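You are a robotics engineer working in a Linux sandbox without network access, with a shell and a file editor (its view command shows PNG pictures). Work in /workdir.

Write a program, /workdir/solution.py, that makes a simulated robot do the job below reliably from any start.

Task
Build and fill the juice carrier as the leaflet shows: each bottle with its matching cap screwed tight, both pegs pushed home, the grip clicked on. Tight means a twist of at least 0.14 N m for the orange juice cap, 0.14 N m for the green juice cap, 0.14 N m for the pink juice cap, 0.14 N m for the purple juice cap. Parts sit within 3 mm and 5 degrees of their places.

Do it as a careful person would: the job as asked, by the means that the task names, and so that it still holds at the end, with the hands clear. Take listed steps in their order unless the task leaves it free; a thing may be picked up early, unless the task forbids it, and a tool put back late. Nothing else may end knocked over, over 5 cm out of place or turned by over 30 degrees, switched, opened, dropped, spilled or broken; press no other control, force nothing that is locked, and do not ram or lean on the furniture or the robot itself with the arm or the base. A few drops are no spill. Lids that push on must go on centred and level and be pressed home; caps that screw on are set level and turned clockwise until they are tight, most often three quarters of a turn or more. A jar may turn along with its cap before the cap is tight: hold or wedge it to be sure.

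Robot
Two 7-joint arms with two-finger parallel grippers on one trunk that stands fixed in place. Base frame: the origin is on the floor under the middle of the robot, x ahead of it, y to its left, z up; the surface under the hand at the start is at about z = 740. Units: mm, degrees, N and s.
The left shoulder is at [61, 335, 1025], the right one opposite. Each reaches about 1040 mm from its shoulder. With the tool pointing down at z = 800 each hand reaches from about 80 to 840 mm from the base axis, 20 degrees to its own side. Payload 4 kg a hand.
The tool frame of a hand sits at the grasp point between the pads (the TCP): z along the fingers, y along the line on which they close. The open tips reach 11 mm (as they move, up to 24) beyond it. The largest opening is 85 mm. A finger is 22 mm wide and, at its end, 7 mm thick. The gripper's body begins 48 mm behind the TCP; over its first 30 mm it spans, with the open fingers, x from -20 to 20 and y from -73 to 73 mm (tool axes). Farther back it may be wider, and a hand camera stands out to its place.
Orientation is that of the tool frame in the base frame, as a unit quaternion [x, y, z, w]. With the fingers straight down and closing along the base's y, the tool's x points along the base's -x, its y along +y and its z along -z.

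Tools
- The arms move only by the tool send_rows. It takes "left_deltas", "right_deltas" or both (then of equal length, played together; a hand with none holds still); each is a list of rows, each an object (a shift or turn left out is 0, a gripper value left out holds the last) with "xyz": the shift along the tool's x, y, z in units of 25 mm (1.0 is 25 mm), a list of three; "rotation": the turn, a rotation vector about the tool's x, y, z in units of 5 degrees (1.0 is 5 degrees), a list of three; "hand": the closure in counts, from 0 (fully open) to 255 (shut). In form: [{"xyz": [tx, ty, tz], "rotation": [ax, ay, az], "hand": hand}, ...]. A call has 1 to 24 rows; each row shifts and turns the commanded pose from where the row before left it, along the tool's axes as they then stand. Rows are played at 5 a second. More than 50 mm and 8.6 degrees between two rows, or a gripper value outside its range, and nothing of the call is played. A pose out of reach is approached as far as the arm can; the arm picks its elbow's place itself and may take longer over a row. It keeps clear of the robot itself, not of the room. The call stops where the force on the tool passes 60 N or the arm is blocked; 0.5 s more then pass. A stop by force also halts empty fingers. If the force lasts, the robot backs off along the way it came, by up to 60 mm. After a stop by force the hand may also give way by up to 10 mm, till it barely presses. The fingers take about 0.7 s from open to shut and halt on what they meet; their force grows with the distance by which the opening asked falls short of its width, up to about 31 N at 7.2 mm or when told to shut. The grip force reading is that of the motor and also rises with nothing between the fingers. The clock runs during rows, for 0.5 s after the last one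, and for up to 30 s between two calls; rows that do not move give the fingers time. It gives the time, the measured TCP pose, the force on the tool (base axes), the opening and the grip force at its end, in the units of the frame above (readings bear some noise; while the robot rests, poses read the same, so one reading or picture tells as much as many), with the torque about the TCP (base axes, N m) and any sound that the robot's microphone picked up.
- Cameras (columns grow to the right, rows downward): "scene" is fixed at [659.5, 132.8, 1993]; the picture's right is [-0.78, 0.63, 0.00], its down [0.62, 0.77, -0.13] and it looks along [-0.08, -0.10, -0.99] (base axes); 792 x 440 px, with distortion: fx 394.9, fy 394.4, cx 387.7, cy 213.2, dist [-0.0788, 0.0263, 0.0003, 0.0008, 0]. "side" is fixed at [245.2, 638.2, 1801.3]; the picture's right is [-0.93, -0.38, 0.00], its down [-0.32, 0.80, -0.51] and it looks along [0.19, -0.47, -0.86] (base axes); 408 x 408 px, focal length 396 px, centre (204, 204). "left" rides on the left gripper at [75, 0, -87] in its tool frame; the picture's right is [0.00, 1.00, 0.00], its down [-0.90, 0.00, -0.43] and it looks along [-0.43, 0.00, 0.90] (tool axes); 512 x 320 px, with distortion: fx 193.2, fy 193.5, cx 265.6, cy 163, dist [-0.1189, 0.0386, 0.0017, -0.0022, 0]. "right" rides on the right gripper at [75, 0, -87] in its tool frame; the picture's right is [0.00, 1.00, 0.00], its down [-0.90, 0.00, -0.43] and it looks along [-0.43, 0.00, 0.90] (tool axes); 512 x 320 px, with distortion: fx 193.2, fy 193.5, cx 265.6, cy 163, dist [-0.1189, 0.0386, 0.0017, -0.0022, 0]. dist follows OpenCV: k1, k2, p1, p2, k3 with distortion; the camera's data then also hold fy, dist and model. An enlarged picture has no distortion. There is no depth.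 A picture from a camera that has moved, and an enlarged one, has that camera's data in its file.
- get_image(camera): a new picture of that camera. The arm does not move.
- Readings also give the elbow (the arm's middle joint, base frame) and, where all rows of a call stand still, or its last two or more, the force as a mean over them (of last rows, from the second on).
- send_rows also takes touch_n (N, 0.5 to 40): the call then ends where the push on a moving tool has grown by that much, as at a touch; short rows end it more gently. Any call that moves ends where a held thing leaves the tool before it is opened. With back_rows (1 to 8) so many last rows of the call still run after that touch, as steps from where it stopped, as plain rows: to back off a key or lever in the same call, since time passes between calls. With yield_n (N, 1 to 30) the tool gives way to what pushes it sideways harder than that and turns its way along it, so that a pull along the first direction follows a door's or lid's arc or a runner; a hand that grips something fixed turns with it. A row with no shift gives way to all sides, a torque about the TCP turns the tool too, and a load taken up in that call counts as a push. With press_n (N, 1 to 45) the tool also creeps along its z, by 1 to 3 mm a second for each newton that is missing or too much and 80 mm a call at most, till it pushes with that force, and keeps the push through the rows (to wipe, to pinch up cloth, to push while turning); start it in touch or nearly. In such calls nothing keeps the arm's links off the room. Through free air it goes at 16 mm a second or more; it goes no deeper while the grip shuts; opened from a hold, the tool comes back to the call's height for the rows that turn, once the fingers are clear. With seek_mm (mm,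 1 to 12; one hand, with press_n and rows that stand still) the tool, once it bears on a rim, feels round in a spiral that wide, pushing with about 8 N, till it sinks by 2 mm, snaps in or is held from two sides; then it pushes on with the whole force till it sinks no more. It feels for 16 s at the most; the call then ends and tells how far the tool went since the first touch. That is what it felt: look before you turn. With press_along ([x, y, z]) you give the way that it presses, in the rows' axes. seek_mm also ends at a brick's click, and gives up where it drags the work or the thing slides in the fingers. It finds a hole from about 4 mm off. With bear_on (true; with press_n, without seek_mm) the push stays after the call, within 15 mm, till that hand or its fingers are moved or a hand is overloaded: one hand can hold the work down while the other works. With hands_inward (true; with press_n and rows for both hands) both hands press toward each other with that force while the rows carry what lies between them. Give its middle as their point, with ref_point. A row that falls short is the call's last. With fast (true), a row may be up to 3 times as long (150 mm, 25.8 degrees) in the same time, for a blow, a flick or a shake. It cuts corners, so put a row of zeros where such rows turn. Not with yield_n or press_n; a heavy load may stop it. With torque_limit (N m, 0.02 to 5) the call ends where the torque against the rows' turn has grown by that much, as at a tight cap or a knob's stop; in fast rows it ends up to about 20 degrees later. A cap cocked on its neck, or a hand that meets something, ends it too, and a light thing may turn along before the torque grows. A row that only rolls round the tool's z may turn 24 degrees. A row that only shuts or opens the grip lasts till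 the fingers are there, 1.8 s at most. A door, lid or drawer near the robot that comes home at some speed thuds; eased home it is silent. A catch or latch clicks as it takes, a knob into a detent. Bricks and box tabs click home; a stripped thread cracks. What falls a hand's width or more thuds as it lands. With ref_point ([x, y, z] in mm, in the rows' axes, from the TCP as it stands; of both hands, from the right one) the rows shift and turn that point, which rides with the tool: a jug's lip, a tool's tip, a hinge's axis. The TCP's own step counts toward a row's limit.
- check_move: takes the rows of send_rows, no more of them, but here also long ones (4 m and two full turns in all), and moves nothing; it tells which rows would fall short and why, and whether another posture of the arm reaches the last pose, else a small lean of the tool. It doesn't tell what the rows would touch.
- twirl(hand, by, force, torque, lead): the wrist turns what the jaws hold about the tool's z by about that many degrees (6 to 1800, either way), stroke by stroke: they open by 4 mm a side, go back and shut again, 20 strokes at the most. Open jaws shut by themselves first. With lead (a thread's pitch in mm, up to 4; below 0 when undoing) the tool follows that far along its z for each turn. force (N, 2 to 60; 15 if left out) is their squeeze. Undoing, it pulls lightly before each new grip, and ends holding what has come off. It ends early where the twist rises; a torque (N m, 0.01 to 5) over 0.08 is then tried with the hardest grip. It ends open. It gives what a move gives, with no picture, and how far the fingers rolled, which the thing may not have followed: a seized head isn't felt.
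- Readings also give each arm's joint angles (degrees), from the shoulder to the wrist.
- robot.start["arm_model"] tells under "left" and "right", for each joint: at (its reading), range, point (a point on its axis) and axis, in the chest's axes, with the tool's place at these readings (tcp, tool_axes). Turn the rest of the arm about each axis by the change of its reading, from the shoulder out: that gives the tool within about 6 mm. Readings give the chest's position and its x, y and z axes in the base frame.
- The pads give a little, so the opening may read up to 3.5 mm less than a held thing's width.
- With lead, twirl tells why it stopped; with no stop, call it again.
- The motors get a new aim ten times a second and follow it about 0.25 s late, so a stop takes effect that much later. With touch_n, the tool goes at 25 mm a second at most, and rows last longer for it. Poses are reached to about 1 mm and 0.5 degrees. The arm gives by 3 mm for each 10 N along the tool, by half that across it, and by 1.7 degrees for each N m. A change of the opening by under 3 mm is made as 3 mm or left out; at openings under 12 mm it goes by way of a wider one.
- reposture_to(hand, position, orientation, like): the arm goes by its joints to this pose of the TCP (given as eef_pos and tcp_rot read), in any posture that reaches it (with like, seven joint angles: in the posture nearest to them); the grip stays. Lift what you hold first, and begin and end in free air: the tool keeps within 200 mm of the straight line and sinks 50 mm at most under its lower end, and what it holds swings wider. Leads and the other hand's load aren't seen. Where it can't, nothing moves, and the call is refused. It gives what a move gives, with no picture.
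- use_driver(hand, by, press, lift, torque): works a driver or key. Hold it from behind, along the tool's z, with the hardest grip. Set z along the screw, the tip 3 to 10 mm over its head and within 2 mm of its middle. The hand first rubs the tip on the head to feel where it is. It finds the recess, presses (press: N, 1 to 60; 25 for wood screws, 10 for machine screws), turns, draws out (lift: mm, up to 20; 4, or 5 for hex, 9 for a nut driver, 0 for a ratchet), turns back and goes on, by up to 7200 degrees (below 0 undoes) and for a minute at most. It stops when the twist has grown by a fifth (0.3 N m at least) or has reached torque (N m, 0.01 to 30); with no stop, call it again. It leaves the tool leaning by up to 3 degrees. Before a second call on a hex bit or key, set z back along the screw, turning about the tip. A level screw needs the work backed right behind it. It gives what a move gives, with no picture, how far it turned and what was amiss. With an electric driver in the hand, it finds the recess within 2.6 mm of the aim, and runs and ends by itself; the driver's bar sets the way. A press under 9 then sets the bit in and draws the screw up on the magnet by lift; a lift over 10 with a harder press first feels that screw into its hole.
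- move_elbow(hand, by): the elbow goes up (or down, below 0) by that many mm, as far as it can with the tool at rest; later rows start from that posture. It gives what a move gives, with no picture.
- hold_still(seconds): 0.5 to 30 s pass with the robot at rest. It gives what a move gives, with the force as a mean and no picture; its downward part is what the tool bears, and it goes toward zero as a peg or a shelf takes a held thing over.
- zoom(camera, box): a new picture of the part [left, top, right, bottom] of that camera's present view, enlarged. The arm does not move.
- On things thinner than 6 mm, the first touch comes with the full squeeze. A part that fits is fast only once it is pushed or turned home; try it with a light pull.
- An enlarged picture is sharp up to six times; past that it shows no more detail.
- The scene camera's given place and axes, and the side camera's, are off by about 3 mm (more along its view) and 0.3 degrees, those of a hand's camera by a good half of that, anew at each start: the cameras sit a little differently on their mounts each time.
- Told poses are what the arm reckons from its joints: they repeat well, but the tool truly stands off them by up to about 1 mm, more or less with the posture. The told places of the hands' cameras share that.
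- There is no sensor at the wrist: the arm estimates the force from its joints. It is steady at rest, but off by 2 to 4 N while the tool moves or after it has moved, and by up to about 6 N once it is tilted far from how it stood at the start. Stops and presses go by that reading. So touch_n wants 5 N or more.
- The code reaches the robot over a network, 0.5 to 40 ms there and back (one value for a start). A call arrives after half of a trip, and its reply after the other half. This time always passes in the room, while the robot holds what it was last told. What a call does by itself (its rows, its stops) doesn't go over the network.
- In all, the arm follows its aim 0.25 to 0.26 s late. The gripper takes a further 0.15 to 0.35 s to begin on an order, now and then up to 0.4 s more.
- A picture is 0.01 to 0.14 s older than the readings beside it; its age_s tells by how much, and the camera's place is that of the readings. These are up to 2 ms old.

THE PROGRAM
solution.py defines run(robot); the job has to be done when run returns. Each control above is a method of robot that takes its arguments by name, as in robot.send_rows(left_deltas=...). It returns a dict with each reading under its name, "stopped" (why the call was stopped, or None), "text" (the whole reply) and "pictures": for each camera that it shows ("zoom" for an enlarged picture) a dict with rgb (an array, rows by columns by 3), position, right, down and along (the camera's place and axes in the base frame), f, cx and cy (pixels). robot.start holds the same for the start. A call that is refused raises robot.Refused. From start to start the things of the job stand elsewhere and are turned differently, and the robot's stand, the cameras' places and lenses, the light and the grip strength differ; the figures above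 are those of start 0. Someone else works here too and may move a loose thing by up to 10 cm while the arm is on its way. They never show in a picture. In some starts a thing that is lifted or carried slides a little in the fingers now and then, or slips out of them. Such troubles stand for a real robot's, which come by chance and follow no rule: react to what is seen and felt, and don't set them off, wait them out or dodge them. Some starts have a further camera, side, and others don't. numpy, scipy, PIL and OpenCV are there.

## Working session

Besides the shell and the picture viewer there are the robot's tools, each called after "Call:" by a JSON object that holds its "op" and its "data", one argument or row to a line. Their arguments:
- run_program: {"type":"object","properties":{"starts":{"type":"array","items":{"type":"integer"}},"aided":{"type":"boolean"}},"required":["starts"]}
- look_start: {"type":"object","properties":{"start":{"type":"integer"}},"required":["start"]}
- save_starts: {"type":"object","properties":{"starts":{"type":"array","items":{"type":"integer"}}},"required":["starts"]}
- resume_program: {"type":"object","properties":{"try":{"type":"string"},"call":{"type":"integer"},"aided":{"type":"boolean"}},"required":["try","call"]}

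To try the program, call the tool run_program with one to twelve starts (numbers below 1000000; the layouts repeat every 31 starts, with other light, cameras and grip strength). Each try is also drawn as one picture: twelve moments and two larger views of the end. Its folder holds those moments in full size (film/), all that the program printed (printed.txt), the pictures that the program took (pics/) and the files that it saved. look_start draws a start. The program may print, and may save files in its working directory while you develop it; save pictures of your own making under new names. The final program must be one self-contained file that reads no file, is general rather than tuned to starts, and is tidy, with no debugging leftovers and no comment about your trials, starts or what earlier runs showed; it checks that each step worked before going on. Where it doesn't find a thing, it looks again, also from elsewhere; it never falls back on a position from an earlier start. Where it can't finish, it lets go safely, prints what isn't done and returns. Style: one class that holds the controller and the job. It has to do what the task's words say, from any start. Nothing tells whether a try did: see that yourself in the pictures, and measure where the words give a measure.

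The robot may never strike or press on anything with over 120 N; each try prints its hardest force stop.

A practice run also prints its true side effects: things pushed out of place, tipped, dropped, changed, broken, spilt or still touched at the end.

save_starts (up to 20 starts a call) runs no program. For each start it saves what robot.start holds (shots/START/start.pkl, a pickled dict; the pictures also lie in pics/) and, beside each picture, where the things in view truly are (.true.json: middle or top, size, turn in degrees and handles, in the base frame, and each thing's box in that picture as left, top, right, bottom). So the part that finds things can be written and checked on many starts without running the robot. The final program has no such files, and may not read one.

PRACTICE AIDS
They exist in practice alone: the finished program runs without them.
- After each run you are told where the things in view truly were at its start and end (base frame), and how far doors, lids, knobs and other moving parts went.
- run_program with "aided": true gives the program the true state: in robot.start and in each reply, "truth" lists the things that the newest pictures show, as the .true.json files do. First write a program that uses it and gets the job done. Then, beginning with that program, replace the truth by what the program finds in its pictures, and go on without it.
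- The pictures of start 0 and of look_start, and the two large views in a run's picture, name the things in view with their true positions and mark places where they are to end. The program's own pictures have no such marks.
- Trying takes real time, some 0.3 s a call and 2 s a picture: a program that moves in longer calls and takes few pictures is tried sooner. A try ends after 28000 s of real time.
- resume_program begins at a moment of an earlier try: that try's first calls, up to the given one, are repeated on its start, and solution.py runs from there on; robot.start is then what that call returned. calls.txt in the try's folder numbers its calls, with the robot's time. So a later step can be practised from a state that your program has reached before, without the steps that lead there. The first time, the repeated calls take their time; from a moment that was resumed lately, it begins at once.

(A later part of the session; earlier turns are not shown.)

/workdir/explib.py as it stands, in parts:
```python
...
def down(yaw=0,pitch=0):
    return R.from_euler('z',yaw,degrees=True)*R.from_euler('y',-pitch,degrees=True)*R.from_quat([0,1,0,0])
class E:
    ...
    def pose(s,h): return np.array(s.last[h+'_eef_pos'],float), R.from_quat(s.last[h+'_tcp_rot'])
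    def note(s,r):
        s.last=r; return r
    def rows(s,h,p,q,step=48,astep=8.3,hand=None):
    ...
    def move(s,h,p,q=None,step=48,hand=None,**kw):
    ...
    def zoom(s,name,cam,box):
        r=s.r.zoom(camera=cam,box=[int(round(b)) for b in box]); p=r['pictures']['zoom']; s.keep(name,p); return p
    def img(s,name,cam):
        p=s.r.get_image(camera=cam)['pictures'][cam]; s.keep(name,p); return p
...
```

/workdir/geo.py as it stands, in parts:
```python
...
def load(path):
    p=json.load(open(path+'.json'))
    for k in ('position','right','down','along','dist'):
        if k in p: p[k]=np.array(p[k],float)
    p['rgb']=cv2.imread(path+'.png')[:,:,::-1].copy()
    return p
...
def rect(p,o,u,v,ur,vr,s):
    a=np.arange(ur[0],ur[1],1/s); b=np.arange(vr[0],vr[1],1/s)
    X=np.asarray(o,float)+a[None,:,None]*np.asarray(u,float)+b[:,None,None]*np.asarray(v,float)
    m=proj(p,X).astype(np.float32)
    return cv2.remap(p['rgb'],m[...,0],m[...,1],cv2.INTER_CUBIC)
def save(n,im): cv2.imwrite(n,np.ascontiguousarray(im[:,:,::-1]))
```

Call:
{"op": "run_program", "data": {
  "starts": [0],
  "aided": true
}}

```text
start 0: the program ran to its end; ended at 30 s after 41 calls; force stops 0; side effects: none; picture: runs/006_start0/film.png
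truly, at the start (base frame, mm): carrier base middle [422.0, -170.0, 779.0], turned -35.0 degrees; plain slat middle [633.0, 298.0, 767.0], turned -101.0 degrees; green slat middle [598.0, 304.0, 767.0], turned -101.0 degrees; plain slat middle [702.0, 284.0, 767.0], turned -101.0 degrees; green slat middle [667.0, 291.0, 767.0], turned -101.0 degrees; cross divider middle [736.0, 278.0, 782.0], turned -101.0 degrees; handle board middle [775.0, 270.0, 844.0], turned -101.0 degrees; locking peg middle [556.0, 567.0, 748.0], turned 132.0 degrees; locking peg middle [511.0, 270.0, 748.0], turned -5.0 degrees; mango juice bottle middle [533.0, 94.0, 799.0], turned -21.0 degrees; lime juice bottle middle [693.0, 60.0, 799.0], turned -17.0 degrees; guava juice bottle middle [769.0, -467.0, 799.0], turned 80.0 degrees; grape juice bottle middle [690.0, -120.0, 799.0], turned 160.0 degrees; orange juice cap middle [571.0, -277.0, 747.0], turned -49.0 degrees; green juice cap middle [694.0, -192.0, 747.0], turned 100.0 degrees; pink juice cap middle [697.0, -333.0, 747.0], turned 83.0 degrees
truly, at the end (base frame, mm): carrier base middle [422.0, -170.0, 779.0], turned -35.0 degrees; plain slat middle [633.0, 298.0, 767.0], turned -101.0 degrees; green slat middle [598.0, 304.0, 767.0], turned -101.0 degrees; plain slat middle [702.0, 284.0, 767.0], turned -101.0 degrees; green slat middle [667.0, 291.0, 767.0], turned -101.0 degrees; cross divider middle [736.0, 278.0, 782.0], turned -101.0 degrees; handle board middle [775.0, 270.0, 844.0], turned -101.0 degrees; locking peg middle [556.0, 567.0, 748.0], turned 132.0 degrees; locking peg middle [511.0, 270.0, 748.0], turned -5.0 degrees; mango juice bottle middle [533.0, 94.0, 799.0], turned -21.0 degrees; lime juice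 bottle middle [693.0, 60.0, 799.0], turned -17.0 degrees; guava juice bottle middle [769.0, -467.0, 799.0], turned 80.0 degrees; grape juice bottle middle [690.0, -120.0, 799.0], turned 160.0 degrees; orange juice cap middle [571.0, -277.0, 747.0], turned -49.0 degrees; green juice cap middle [694.0, -192.0, 747.0], turned 100.0 degrees; pink juice cap middle [697.0, -333.0, 747.0], turned 83.0 degrees
right to [ 483.4 -213.   952. ] err [-0.4 -0.1 -0.3] 0.16 F [-1.4, 0.3, 0.7] gap 85.1 t 1.6 J [-18.3, 32.6, -52.4, 94.5, 27.6, 67.0, 104.1] []
right to [ 370.9 -134.2  931. ] err [ 0.2 -1.1  0.5] 0.52 F [1.7, -0.1, -2.2] gap 85.1 t 3.0 J [27.8, 18.4, -31.3, 117.9, 43.1, 56.2, 58.8] []
right to [ 386.2 -221.1  931. ] err [0.8 1.1 0.4] 0.68 F [-0.4, -1.0, 2.3] gap 85.1 t 6.2 J [-60.7, 47.0, -99.6, 130.3, 56.1, 45.2, 166.4] []
right to [ 373.8 -178.5  935.9] err [-0.3  0.3 -0.3] 0.42 F [0.5, -1.5, -0.3] gap 85.1 t 8.0 J [-33.8, 16.5, -78.0, 129.2, 45.7, 38.5, 113.9] []
right to [ 450 -300 1050] err [ 0.2  0.5 -0.6] 0.43 F [-0.9, 0.8, -1.1] gap 85.1 t 9.5 J [-46.4, 32.6, -82.3, 91.0, 32.1, 84.7, 142.6] []
right to [ 529.1 -277.   847.3] err [ 0.7 -1.  -0.3] 0.26 F [0.1, -1.2, -0.1] gap 85.1 t 11.8 J [-32.4, 46.4, -62.7, 132.0, 114.0, 48.7, 67.6] []
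right to [ 602.  -152.   897.7] err [ 0.2 -0.1  0.4] 0.44 F [-0.1, -1.2, -0.2] gap 85.1 t 13.1 J [-25.2, 51.6, -65.3, 125.4, 133.0, 47.9, 70.3] []
right to [ 632.7 -140.9  913. ] err [ 0.  -0.4 -0.1] 0.3 F [-0.5, -0.6, 0.6] gap 85.1 t 14.1 J [-25.5, 58.8, -65.9, 126.2, 149.5, 56.6, 64.1] []
right to [ 450 -300 1050] err [-0.2 -0.4 -1.5] 0.6 F [-0.6, 0.2, 0.2] gap 85.1 t 18.0 J [-47.0, 35.4, -86.5, 91.3, 35.4, 86.5, 139.4] []
left to [ 606.9  302.7 1000.5] err [ 0.1 -0.7 -0. ] 0.26 F [-1.3, -1.6, 1.6] gap 85.1 t 20.1 J [-34.1, 18.4, -39.4, 117.9, 48.8, 4.2, 144.4] []
left to [585.7 263.5 861. ] err [-0.1  0.4  0.4] 0.2 F [-1.2, -0.7, 0.2] gap 85.1 t 22.0 J [-16.4, 47.8, -43.3, 83.1, 34.7, 63.1, 151.6] []
left to [516.  327.  861.2] err [ 31.2 -28.1   0.2] 43.09 F [-0.9, -1.2, 1.1] gap 85.1 t 24.7 J [-38.6, 100.5, -127.1, 98.3, 89.2, 108.4, 175.6] []
left to [ 500  250 1050] err [-0.3 -1.7  0. ] 0.24 F [-0.8, -1.1, -0.8] gap 85.1 t 26.3 J [-28.2, 58.8, -107.5, 80.7, 60.2, 109.9, 167.3] []
left to [693.2  87.5 921. ] err [-63.8  53.3  40.6] 0.13 F [-1.5, -0.7, -1.7] gap 85.1 t 28.6 J [-2.8, 77.6, -114.9, 55.4, 93.8, 117.5, 175.6] []
left to [ 600  300 1080] err [  28.7 -156.6 -116.6] 39.95 F [-1.2, -0.9, -1.8] gap 85.1 t 29.4 J [-3.2, 77.5, -114.9, 55.9, 93.6, 117.6, 175.4] []
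left to [ 747.   418.9 1013.9] err [-119.2 -274.9  -50.8] 61.05 F [0.1, -0.2, -1.2] gap 85.1 t 30.1 J [-3.7, 77.6, -115.2, 57.0, 93.4, 117.3, 174.9] []
```

```bash
cd /workdir; python3 -c "
from geo import *
L=lambda n: load('runs/006_start0/'+n)['rgb'][::-1,::-1]
up=lambda im: cv2.resize(im,None,fx=1.5,fy=1.5,interpolation=cv2.INTER_CUBIC)
save('tmp/a.png',np.vstack([np.hstack([up(L('b0')),up(L('b1'))]),np.hstack([up(L('b2')),up(L('b3'))])]))
save('tmp/b.png',np.vstack([np.hstack([L('cap'),L('bot'),L('bot2')]),np.hstack([L('h0'),L('p0'),L('p1')]),np.hstack([L('g0'),L('g0_full'),L('h1')])]))
"
```

```text
(no output)
```

View /workdir/tmp/a.png

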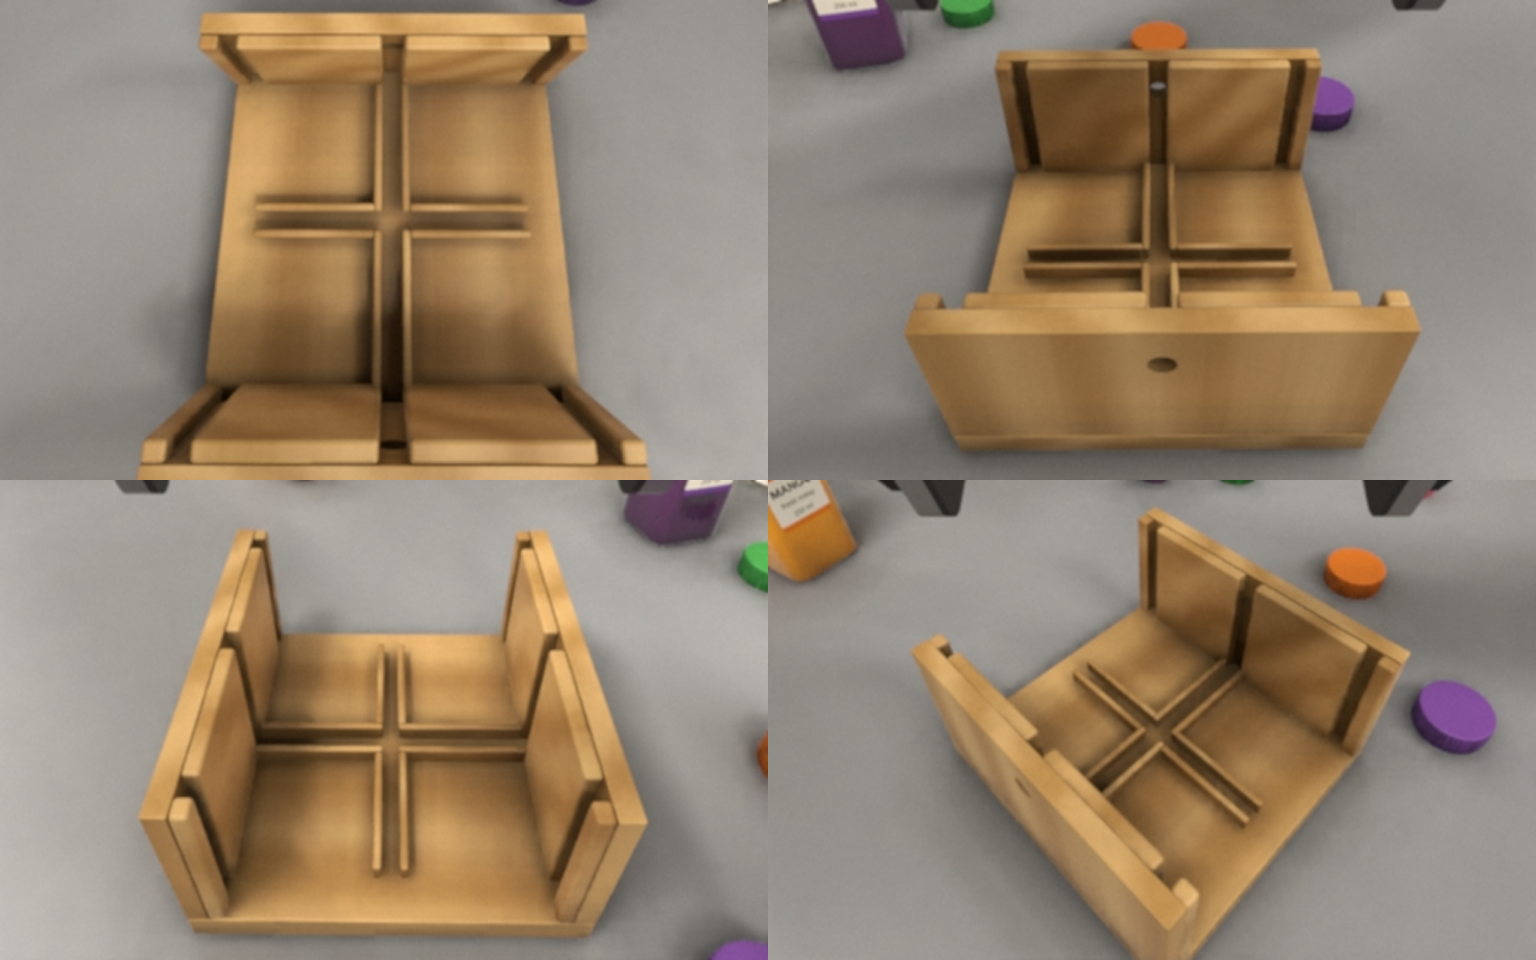

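View /workdir/tmp/b.png

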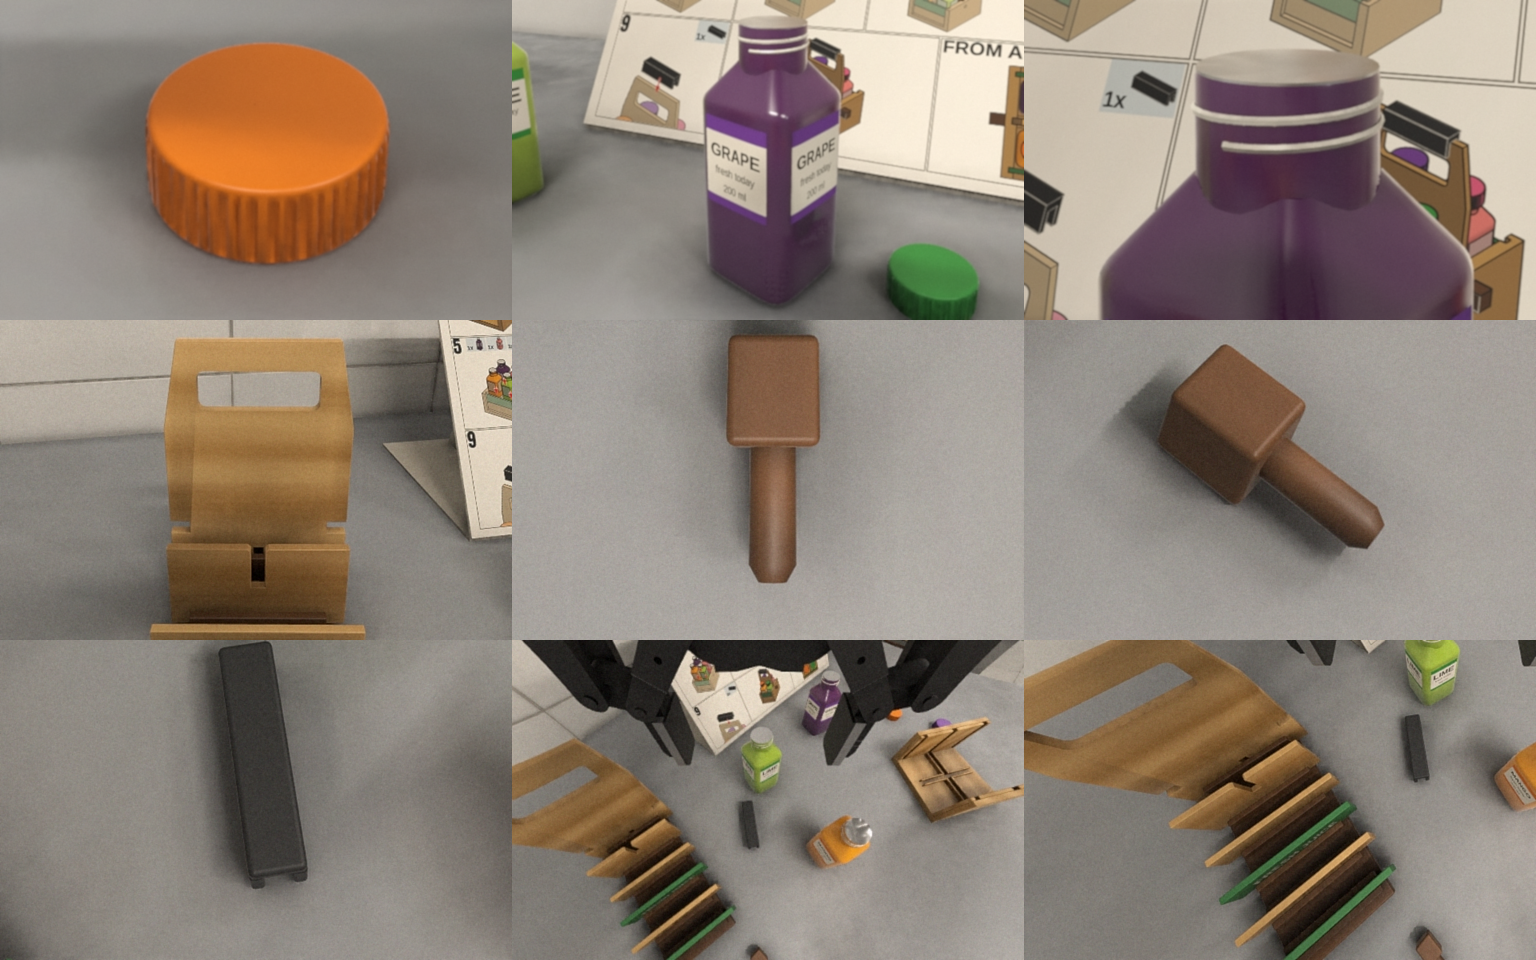

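```bash
cd /workdir; cat >> geo.py <<'EOF'
def grid(im,ur,vr,s,step=10):
    im=np.ascontiguousarray(im)
    for u in range(int(np.ceil(ur[0]/step))*step,int(ur[1]),step):
        x=int(round((u-ur[0])*s)); im[::4,x]=(0,255,255); cv2.putText(im,str(u),(x+1,10),0,0.35,(255,0,0),1)
    for v in range(int(np.ceil(vr[0]/step))*step,int(vr[1]),step):
        y=int(round((v-vr[0])*s)); im[y,::4]=(0,255,255); cv2.putText(im,str(v),(0,y-1),0,0.35,(255,0,0),1)
    return im
def rg(p,o,u,v,ur,vr,s,step=10): return grid(rect(p,o,u,v,ur,vr,s),ur,vr,s,step)
def ax(yaw):
    a=np.radians(yaw); return np.array([np.cos(a),np.sin(a),0]),np.array([-np.sin(a),np.cos(a),0]),np.array([0,0,1.])
def tile(ims,n):
    H=max(i.shape[0] for i in ims); W=max(i.shape[1] for i in ims)
    ims=[np.pad(i,((0,H-i.shape[0]),(0,W-i.shape[1]),(0,0))) for i in ims]
    while len(ims)%n: ims.append(np.zeros_like(ims[0]))
    return np.vstack([np.hstack(ims[i:i+n]) for i in range(0,len(ims),n)])
EOF
python3 -c "
from geo import *
L=lambda n: load('runs/006_start0/'+n)
x,y,z=ax(-35); o=np.array([422,-170,740.])
b0,b1,b2=L('b0'),L('b1'),L('b2')
r=(-80,80)
save('tmp/a.png',tile([rg(b0,o+78*z,x,y,r,r,5),rg(b0,o+12*z,x,y,r,r,5),rg(b1,o-71.5*x,y,-z,r,(-90,10),5),rg(b2,o-73*y,x,-z,r,(-90,10),5)],2)[:1300])
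"
```

```text
(no output)
```

View /workdir/tmp/a.png

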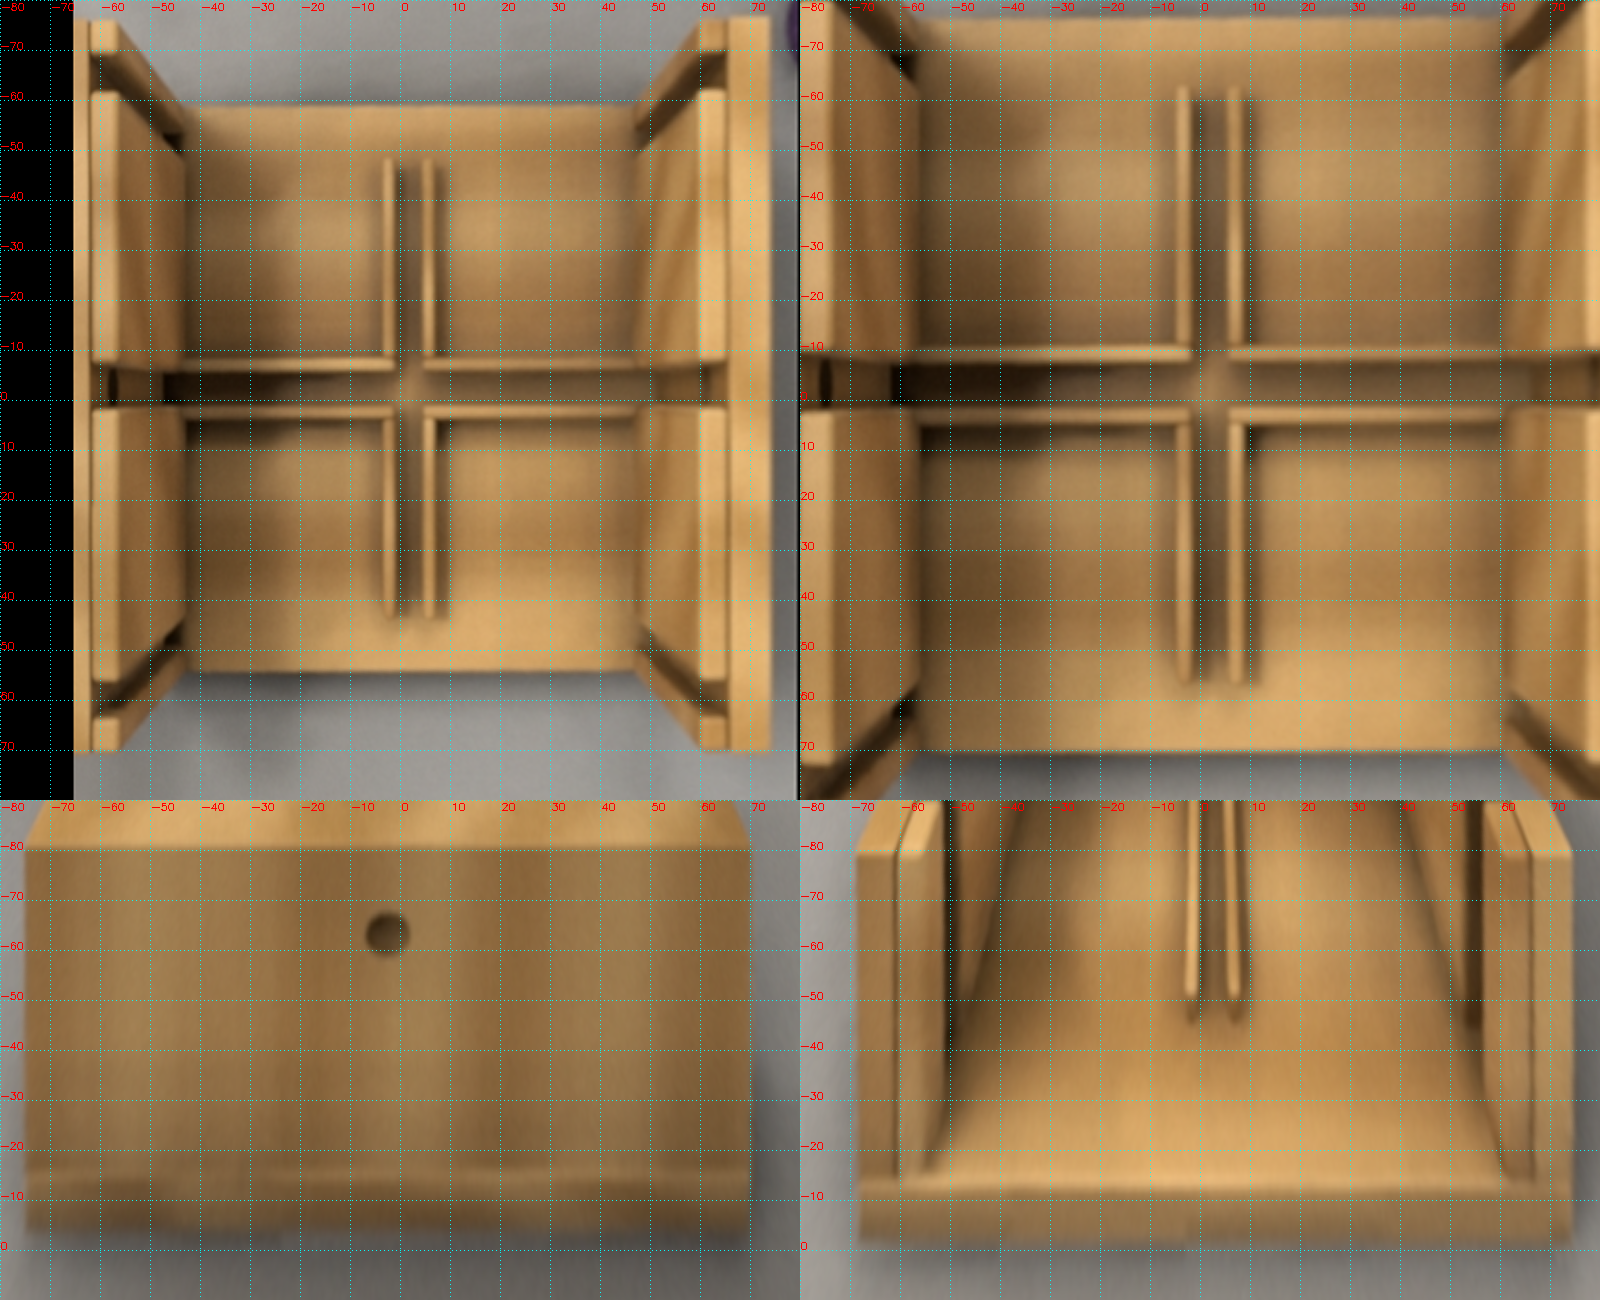

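```bash
cd /workdir; python3 -c "
from geo import *
ims=[]
for i in range(12):
    p=load(f'shots/{i}/pics/000_scene')
    ims.append(rg(p,[0,0,740],[0,-1,0],[-1,0,0],(-800,800),(-1150,-100),0.33,200))
save('tmp/a.png',tile(ims,3))
L=lambda n: load('runs/006_start0/'+n)
x,y,z=ax(-101); o=np.array([775,270,752.])
a=rg(L('h0'),o-4*y,x,-z,(-70,70),(-195,5),4)
x,y,z=ax(-5); b=rg(L('p0'),[511,270,748],x,y,(-25,25),(-15,15),10,5)
x,y,z=ax(110); c=rg(L('bot2'),[690,-120,740],x,-z,(-35,35),(-125,-80),7,5)
c2=rg(L('bot'),[690,-120,740],x,-z,(-35,35),(-125,5),6,10)
save('tmp/b.png',np.hstack([a,tile([b,c],1)[:800] if 0 else np.pad(np.vstack([b,np.pad(c,((0,0),(0,10),(0,0)))]),((0,800-300-315),(0,0),(0,0))),np.pad(c2,((0,20),(0,0),(0,0)))]))
"
```

```text
(no output)
```

View /workdir/tmp/a.png

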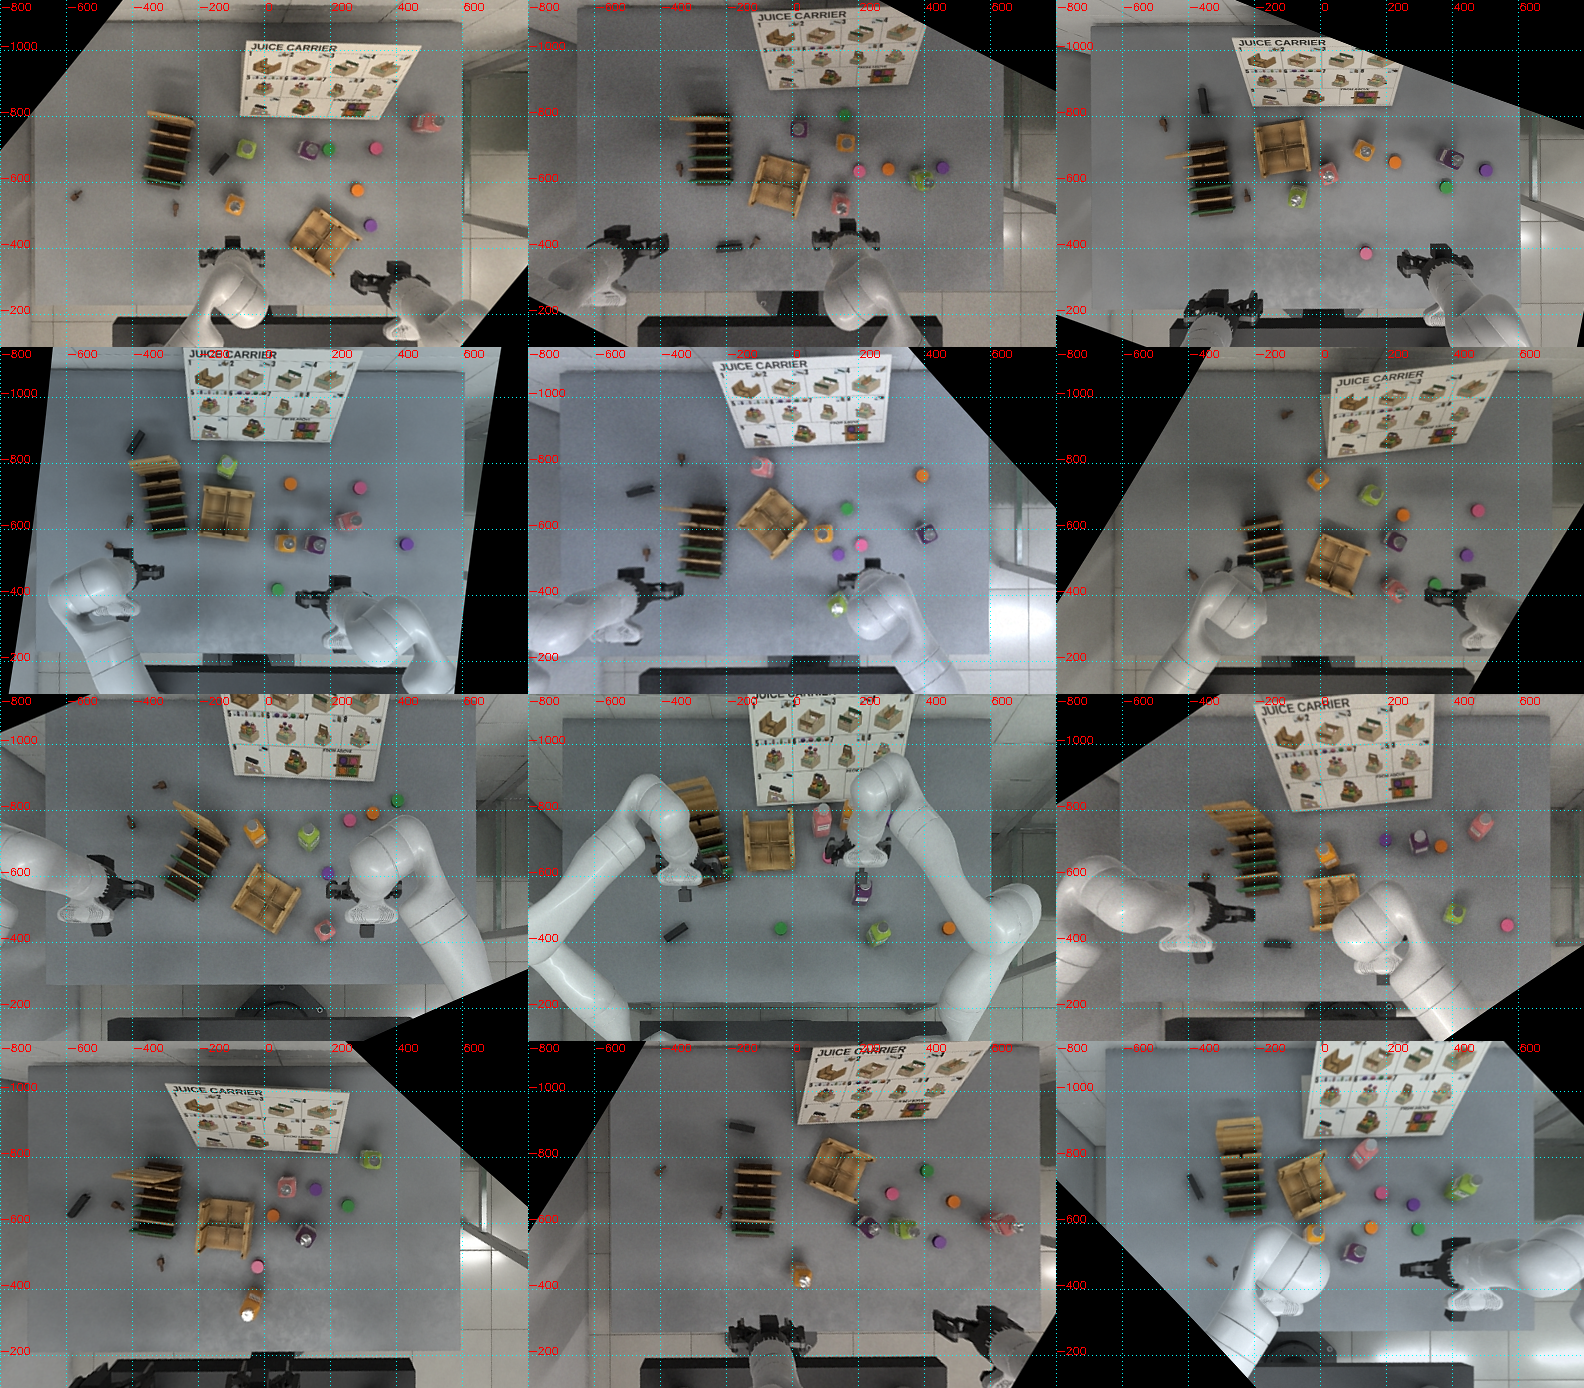

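View /workdir/tmp/b.png

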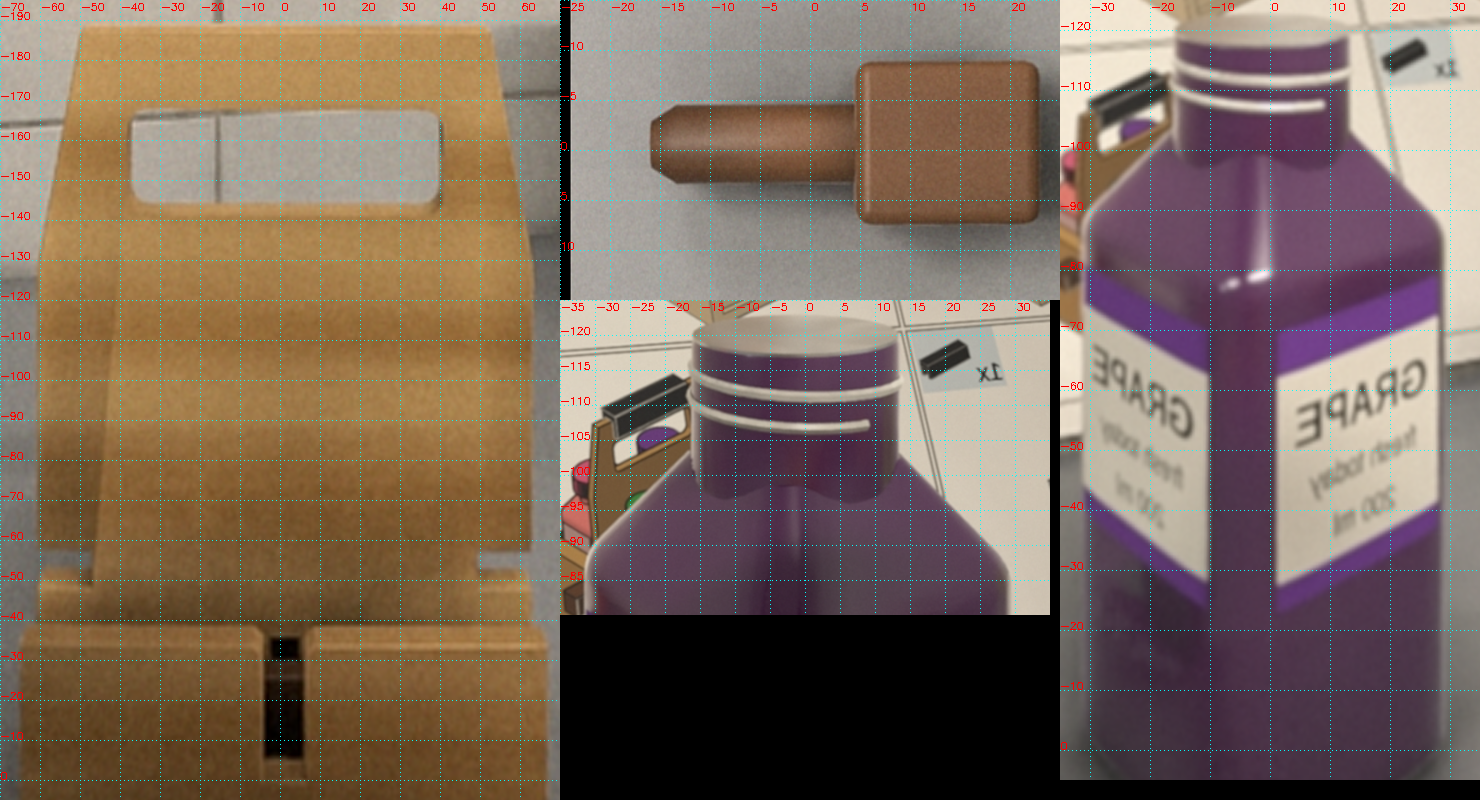

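```bash
cd /workdir; cat explib.py > solution.py; cat >> solution.py <<'EOF'
def run(robot):
    e=E(robot)
    h='right'
    def raw(xyz=(0,0,0),rot=(0,0,0),n=1,**kw):
        p0,q0=e.pose(h)
        r=e.note(robot.send_rows(right_deltas=[{'xyz':[x/25 for x in xyz],'rotation':[x/5 for x in rot]}]+[{}]*(n-1),**kw))
        p,q=e.pose(h)
        print('cmd',xyz,rot,n,'got',np.round(q0.inv().apply(p-p0),1),np.round((q0.inv()*q).as_rotvec(degrees=True),2),'F',r['right_wrist_force'],r['right_moment'])
    def grip(c,n=1):
        r=e.note(robot.send_rows(right_deltas=[{'hand':c}]*n)); print('hand',c,r['right_finger_gap'],r['right_gripper_force'],r['clock'])
    e.move(h,[400,-200,950],down(55))
    raw(); raw(n=5)
    for d in [(0.3,0,0),(0.3,0,0),(0,0.5,0),(0,-0.5,0),(0,1,0),(0,0,1),(2,0,0),(-2,0,0),(0,0,10),(0,0,-10)]: raw(d)
    for d in [(0,0,0.3),(0,0,0.3),(0,0,-0.6),(0.3,0,0),(0,0.3,0),(0,0,3)]: raw(rot=d)
    e.img('f0',h); e.zoom('z0',h,[160,130,370,250])
    for c in (60,120,180,210,230,255):
        grip(c)
    e.img('f255',h); e.zoom('z255',h,[200,150,330,250])
    grip(140)
    x=np.array([np.cos(np.radians(-35)),np.sin(np.radians(-35)),0])
    W=np.array([422,-170,740.])+64.5*x
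    e.move(h,W+[0,0,150],down(55))
    e.move(h,W+[0,0,70],down(55))
    grip(255)
    e.move(h,W+[0,0,100],down(55))
    print(e.note(robot.hold_still(seconds=1))['text'])
    e.img('held',h)
    e.move(h,[350,-65,840],down(0))
    e.move(h,[350,-65,805],down(0),touch_n=6)
    print(e.last['text'][-400:])
    grip(140)
    e.move(h,[350,-65,950],down(0))
    print(robot.check_move(right_deltas=e.rows(h,[900,-500,800],down(-60),400,60)))
EOF
```

```text
(no output)
```

Call:
{"op": "run_program", "data": {
  "starts": [0],
  "aided": true
}}

```text
start 0: the program ran to its end; ended at 36 s after 41 calls; force stops 0; side effects: none; picture: runs/007_start0/film.png
truly, at the start (base frame, mm): carrier base middle [422.0, -170.0, 779.0], turned -35.0 degrees; plain slat middle [633.0, 298.0, 767.0], turned -101.0 degrees; green slat middle [598.0, 304.0, 767.0], turned -101.0 degrees; plain slat middle [702.0, 284.0, 767.0], turned -101.0 degrees; green slat middle [667.0, 291.0, 767.0], turned -101.0 degrees; cross divider middle [736.0, 278.0, 782.0], turned -101.0 degrees; handle board middle [775.0, 270.0, 844.0], turned -101.0 degrees; locking peg middle [556.0, 567.0, 748.0], turned 132.0 degrees; locking peg middle [511.0, 270.0, 748.0], turned -5.0 degrees; mango juice bottle middle [533.0, 94.0, 799.0], turned -21.0 degrees; lime juice bottle middle [693.0, 60.0, 799.0], turned -17.0 degrees; guava juice bottle middle [769.0, -467.0, 799.0], turned 80.0 degrees; grape juice bottle middle [690.0, -120.0, 799.0], turned 160.0 degrees; orange juice cap middle [571.0, -277.0, 747.0], turned -49.0 degrees; green juice cap middle [694.0, -192.0, 747.0], turned 100.0 degrees; pink juice cap middle [697.0, -333.0, 747.0], turned 83.0 degrees
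truly, at the end (base frame, mm): carrier base middle [350.0, 0.0, 779.0], turned -90.0 degrees; plain slat middle [633.0, 298.0, 767.0], turned -101.0 degrees; green slat middle [598.0, 304.0, 767.0], turned -101.0 degrees; plain slat middle [702.0, 284.0, 767.0], turned -101.0 degrees; green slat middle [667.0, 291.0, 767.0], turned -101.0 degrees; cross divider middle [736.0, 278.0, 782.0], turned -101.0 degrees; handle board middle [775.0, 270.0, 844.0], turned -101.0 degrees; locking peg middle [556.0, 567.0, 748.0], turned 132.0 degrees; locking peg middle [511.0, 270.0, 748.0], turned -5.0 degrees; mango juice bottle middle [533.0, 94.0, 799.0], turned -21.0 degrees; lime juice bottle middle [693.0, 60.0, 799.0], turned -17.0 degrees; guava juice bottle middle [769.0, -467.0, 799.0], turned 80.0 degrees; grape juice bottle middle [690.0, -120.0, 799.0], turned 160.0 degrees; orange juice cap middle [571.0, -277.0, 747.0], turned -49.0 degrees; green juice cap middle [694.0, -192.0, 747.0], turned 100.0 degrees; pink juice cap middle [697.0, -333.0, 747.0], turned 83.0 degrees
d would fall short': 'row 2 (row 2: joint 4 at its end (1 is at the shoulder); short by 155.0 mm and 13.0 degrees; no clear posture reaches the last pose from here)', 'truth': [{'name': 'carrier base', 'centre': [350.0, 0.0, 779.0], 'size': [143.0, 146.0, 78.0], 'yaw': -90.0, 'tilt': 0, 'foot_top_z': [740.0, 818.0]}, {'name': 'plain slat', 'centre': [633.0, 298.0, 767.0], 'size': [126.0, 6.0, 30.0], 'yaw': -101.0, 'tilt': 0, 'foot_top_z': [752.0, 782.0]}, {'name': 'green slat', 'centre': [598.0, 304.0, 767.0], 'size': [126.0, 6.0, 30.0], 'yaw': -101.0, 'tilt': 0, 'foot_top_z': [752.0, 782.0]}, {'name': 'plain slat', 'centre': [702.0, 284.0, 767.0], 'size': [126.0, 6.0, 30.0], 'yaw': -101.0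, 'tilt': 0, 'foot_top_z': [752.0, 782.0]}, {'name': 'green slat', 'centre': [667.0, 291.0, 767.0], 'size': [126.0, 6.0, 30.0], 'yaw': -101.0, 'tilt': 0, 'foot_top_z': [752.0, 782.0]}, {'name': 'cross divider', 'centre': [736.0, 278.0, 782.0], 'size': [116.0, 6.0, 60.0], 'yaw': -101.0, 'tilt': 0, 'foot_top_z': [752.0, 812.0]}, {'name': 'handle board', 'centre': [775.0, 270.0, 844.0], 'size': [126.0, 8.0, 185.0], 'yaw': -101.0, 'tilt': 0, 'foot_top_z': [752.0, 937.0]}, {'name': 'locking peg', 'centre': [556.0, 567.0, 748.0], 'size': [38.0, 16.0, 16.0], 'yaw': 132.0, 'tilt': 0, 'foot_top_z': [740.0, 756.0]}, {'name': 'locking peg', 'centre': [511.0, 270.0, 748.0], 'size': [38.0, 16.0, 16.0], 'yaw': -5.0, 'tilt': 0, 'foot_top_z': [740.0, 756.0]}, {'name': 'mango juice bottle', 'centre': [533.0, 94.0, 799.0], 'size': [48.0, 48.0, 118.0], 'yaw': -21.0, 'tilt': 0, 'foot_top_z': [740.0, 858.0]}, {'name': 'lime juice bottle', 'centre': [693.0, 60.0, 799.0], 'size': [48.0, 48.0, 118.0], 'yaw': -17.0, 'tilt': 0, 'foot_top_z': [740.0, 858.0]}, {'name': 'guava juice bottle', 'centre': [769.0, -467.0, 799.0], 'size': [48.0, 48.0, 118.0], 'yaw': 80.0, 'tilt': 0, 'foot_top_z': [740.0, 858.0]}, {'name': 'grape juice bottle', 'centre': [690.0, -120.0, 799.0], 'size': [48.0, 48.0, 118.0], 'yaw': 160.0, 'tilt': 0, 'foot_top_z': [740.0, 858.0]}, {'name': 'orange juice cap', 'centre': [571.0, -277.0, 747.0], 'size': [37.0, 37.0, 14.0], 'yaw': -49.0, 'tilt': 0, 'foot_top_z': [740.0, 754.0]}, {'name': 'green juice cap', 'centre': [694.0, -192.0, 747.0], 'size': [37.0, 37.0, 14.0], 'yaw': 100.0, 'tilt': 0, 'foot_top_z': [740.0, 754.0]}, {'name': 'pink juice cap', 'centre': [697.0, -333.0, 747.0], 'size': [37.0, 37.0, 14.0], 'yaw': 83.0, 'tilt': 0, 'foot_top_z': [740.0, 754.0]}], 'pictures': {}}
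```

```bash
cd /workdir; cut -c1-230 runs/007_start0/printed.txt | grep -v -E '^(left_|chest)' ; python3 -c "
from geo import *
L=lambda n: load('runs/007_start0/'+n)['rgb']
save('tmp/a.png',tile([L(n) for n in ('f0','z0','f255','z255','held')],3))
"
```

```text
right to [ 400 -200  950] err [-0.8  1.   0.4] 0.26 F [-0.5, -0.3, -0.8] gap 85.1 t 2.0 J [-31.4, 43.4, -87.6, 108.1, 45.2, 75.2, 165.4] []
cmd (0, 0, 0) (0, 0, 0) 1 got [ 0.3 -0.3 -0.3] [ 0.15 -0.05  0.1 ] F [-0.8, -0.7, -1.1] [0.15, -0.18, -0.09]
cmd (0, 0, 0) (0, 0, 0) 5 got [0. 0. 0.] [0. 0. 0.] F [-0.9, -0.6, -1.1] [0.13, -0.18, -0.1]
cmd (0.3, 0, 0) (0, 0, 0) 1 got [ 0.3 -1.2  0.2] [0. 0. 0.] F [-1.2, -0.4, -1.0] [-0.02, -0.22, -0.11]
cmd (0.3, 0, 0) (0, 0, 0) 1 got [ 0.9  0.3 -0.2] [0. 0. 0.] F [-1.1, -0.2, -0.8] [-0.05, -0.15, -0.04]
cmd (0, 0.5, 0) (0, 0, 0) 1 got [-0.1  0.7  0.1] [0. 0. 0.] F [-0.5, 0.1, -0.6] [-0.05, -0.06, -0.15]
cmd (0, -0.5, 0) (0, 0, 0) 1 got [ 0.2 -0.6  0.8] [0. 0. 0.] F [-1.2, -0.3, -0.5] [-0.16, -0.11, -0.02]
cmd (0, 1, 0) (0, 0, 0) 1 got [-0.3  1.3 -0.7] [0. 0. 0.] F [-0.8, -1.2, -0.4] [0.18, -0.18, -0.06]
cmd (0, 0, 1) (0, 0, 0) 1 got [0.1 0.1 1.4] [0. 0. 0.] F [-0.5, -1.1, 0.0] [0.14, -0.1, -0.15]
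cmd (2, 0, 0) (0, 0, 0) 1 got [ 1.9 -0.7 -0.1] [ 0.1   0.05 -0.  ] F [-0.4, -0.1, -0.1] [-0.02, -0.04, -0.21]
cmd (-2, 0, 0) (0, 0, 0) 1 got [-2.  -0.3 -0.1] [-0.1  -0.05  0.  ] F [-1.1, -0.7, 0.4] [0.04, -0.14, -0.23]
cmd (0, 0, 10) (0, 0, 0) 1 got [-0.   0.9 10.1] [0. 0. 0.] F [-0.7, -0.9, 1.1] [0.0, -0.14, -0.02]
cmd (0, 0, -10) (0, 0, 0) 1 got [  0.2   0.  -10. ] [0. 0. 0.] F [-0.3, -0.8, -1.2] [-0.08, -0.08, -0.23]
cmd (0, 0, 0) (0, 0, 0.3) 1 got [ 0.1 -0.8 -0.2] [0. 0. 0.] F [-0.9, -1.0, -1.4] [-0.06, -0.09, -0.27]
cmd (0, 0, 0) (0, 0, 0.3) 1 got [-0.1  0.1  0.1] [-0.01  0.51  0.51] F [-1.6, -0.7, -1.3] [-0.04, -0.1, -0.2]
cmd (0, 0, 0) (0, 0, -0.6) 1 got [-0.1 -0.1 -0.1] [ 0.    0.   -0.51] F [-0.8, -1.0, -0.6] [0.01, -0.02, -0.23]
cmd (0, 0, 0) (0.3, 0, 0) 1 got [-0.  -0.   0.1] [0. 0. 0.] F [-0.8, -1.0, -0.6] [0.01, -0.02, -0.24]
cmd (0, 0, 0) (0, 0.3, 0) 1 got [0. 0. 0.] [0. 0. 0.] F [-0.8, -0.9, -0.6] [-0.02, -0.03, -0.22]
cmd (0, 0, 0) (0, 0, 3) 1 got [-0.   0.1 -0. ] [0.51 0.01 2.97] F [0.4, -0.8, -0.2] [-0.07, 0.0, -0.2]
hand 60 65.4 0.0 17.0
hand 120 45.2 0.0 18.1
hand 180 25.1 0.0 19.4
hand 210 15.2 0.0 20.5
hand 230 8.7 0.1 21.6
hand 255 0.0 24.9 22.7
hand 140 38.8 0.1 24.1
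right to [ 474.8 -207.   890. ] err [-0.3  0.8 -0.6] 0.26 F [-1.2, -0.3, -1.1] gap 38.8 t 25.2 J [-25.5, 52.6, -77.1, 101.0, 54.1, 73.3, 169.4] []
right to [ 474.8 -207.   810. ] err [ 0.5 -0.1  0.2] 0.12 F [-0.9, -0.7, 0.2] gap 38.8 t 26.3 J [-23.2, 58.6, -69.7, 106.0, 62.5, 64.6, 164.2] []
hand 255 14.1 30.7 27.6
right to [ 474.8 -207.   840. ] err [ 0.5 -0.6  0.1] 0.41 F [-1.5, -0.5, -5.1] gap 14.1 t 28.3 J [-24.3, 56.4, -73.0, 104.7, 59.7, 68.0, 165.8] []
clock: 29.8
right_eef_pos: [475.3, -207.5, 840.5]
right_tcp_rot: [-0.462, 0.887, 0.0, 0.001]
right_wrist_force: [-1.5, -0.6, -4.2]
right_mean force: [-1.44, -0.38, -4.56]
right_moment: [-0.04, -0.33, -0.23]
right_finger_gap: 14.1
right_gripper_force: 30.8
right_joint angles: [-24.6, 56.5, -73.2, 104.6, 59.5, 68.1, 166.0]
right_elbow: [372.1, -483.0, 1262.0]
right to [350 -65 840] err [-0.1  0.1  0.4] 0.5 F [0.6, -1.3, -3.9] gap 14.1 t 31.7 J [3.5, 44.2, -60.4, 111.8, 48.1, 54.4, 91.7] []
STOP stopped in row 1 (right hand): the force on the tool changed by as much as was asked; the commanded pose now lies on the row's line, as far along as the tool got
right to [350 -65 805] err [-0.5  0.6  5.5] 0.53 F [-1.6, -0.5, -1.6] gap 14.1 t 33.9 J [5.3, 46.5, -56.7, 114.1, 52.3, 49.5, 88.2] []
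6.5, -56.7, 114.1, 52.3, 49.5, 88.2]
right_elbow: [361.1, -310.0, 1319.1]
right joints allow a turn about the tool's z of: [360.0, -100.0]
stopped in row 1 (right hand): the force on the tool changed by as much as was asked; the commanded pose now lies on the row's line, as far along as the tool got
hand 140 38.8 0.0 35.0
right to [350 -65 950] err [ 0.6 -0.3  0.2] 0.41 F [-0.8, 0.4, -2.7] gap 38.8 t 36.1 J [-3.8, 35.0, -70.7, 103.2, 35.6, 67.9, 101.8] []
{'stopped': None, 'text': 'right hand would fall short: row 2 (row 2: joint 4 at its end (1 is at the shoulder); short by 155.0 mm and 13.0 degrees; no clear posture reaches the last pose from here)', 'right hand would fall short'
```

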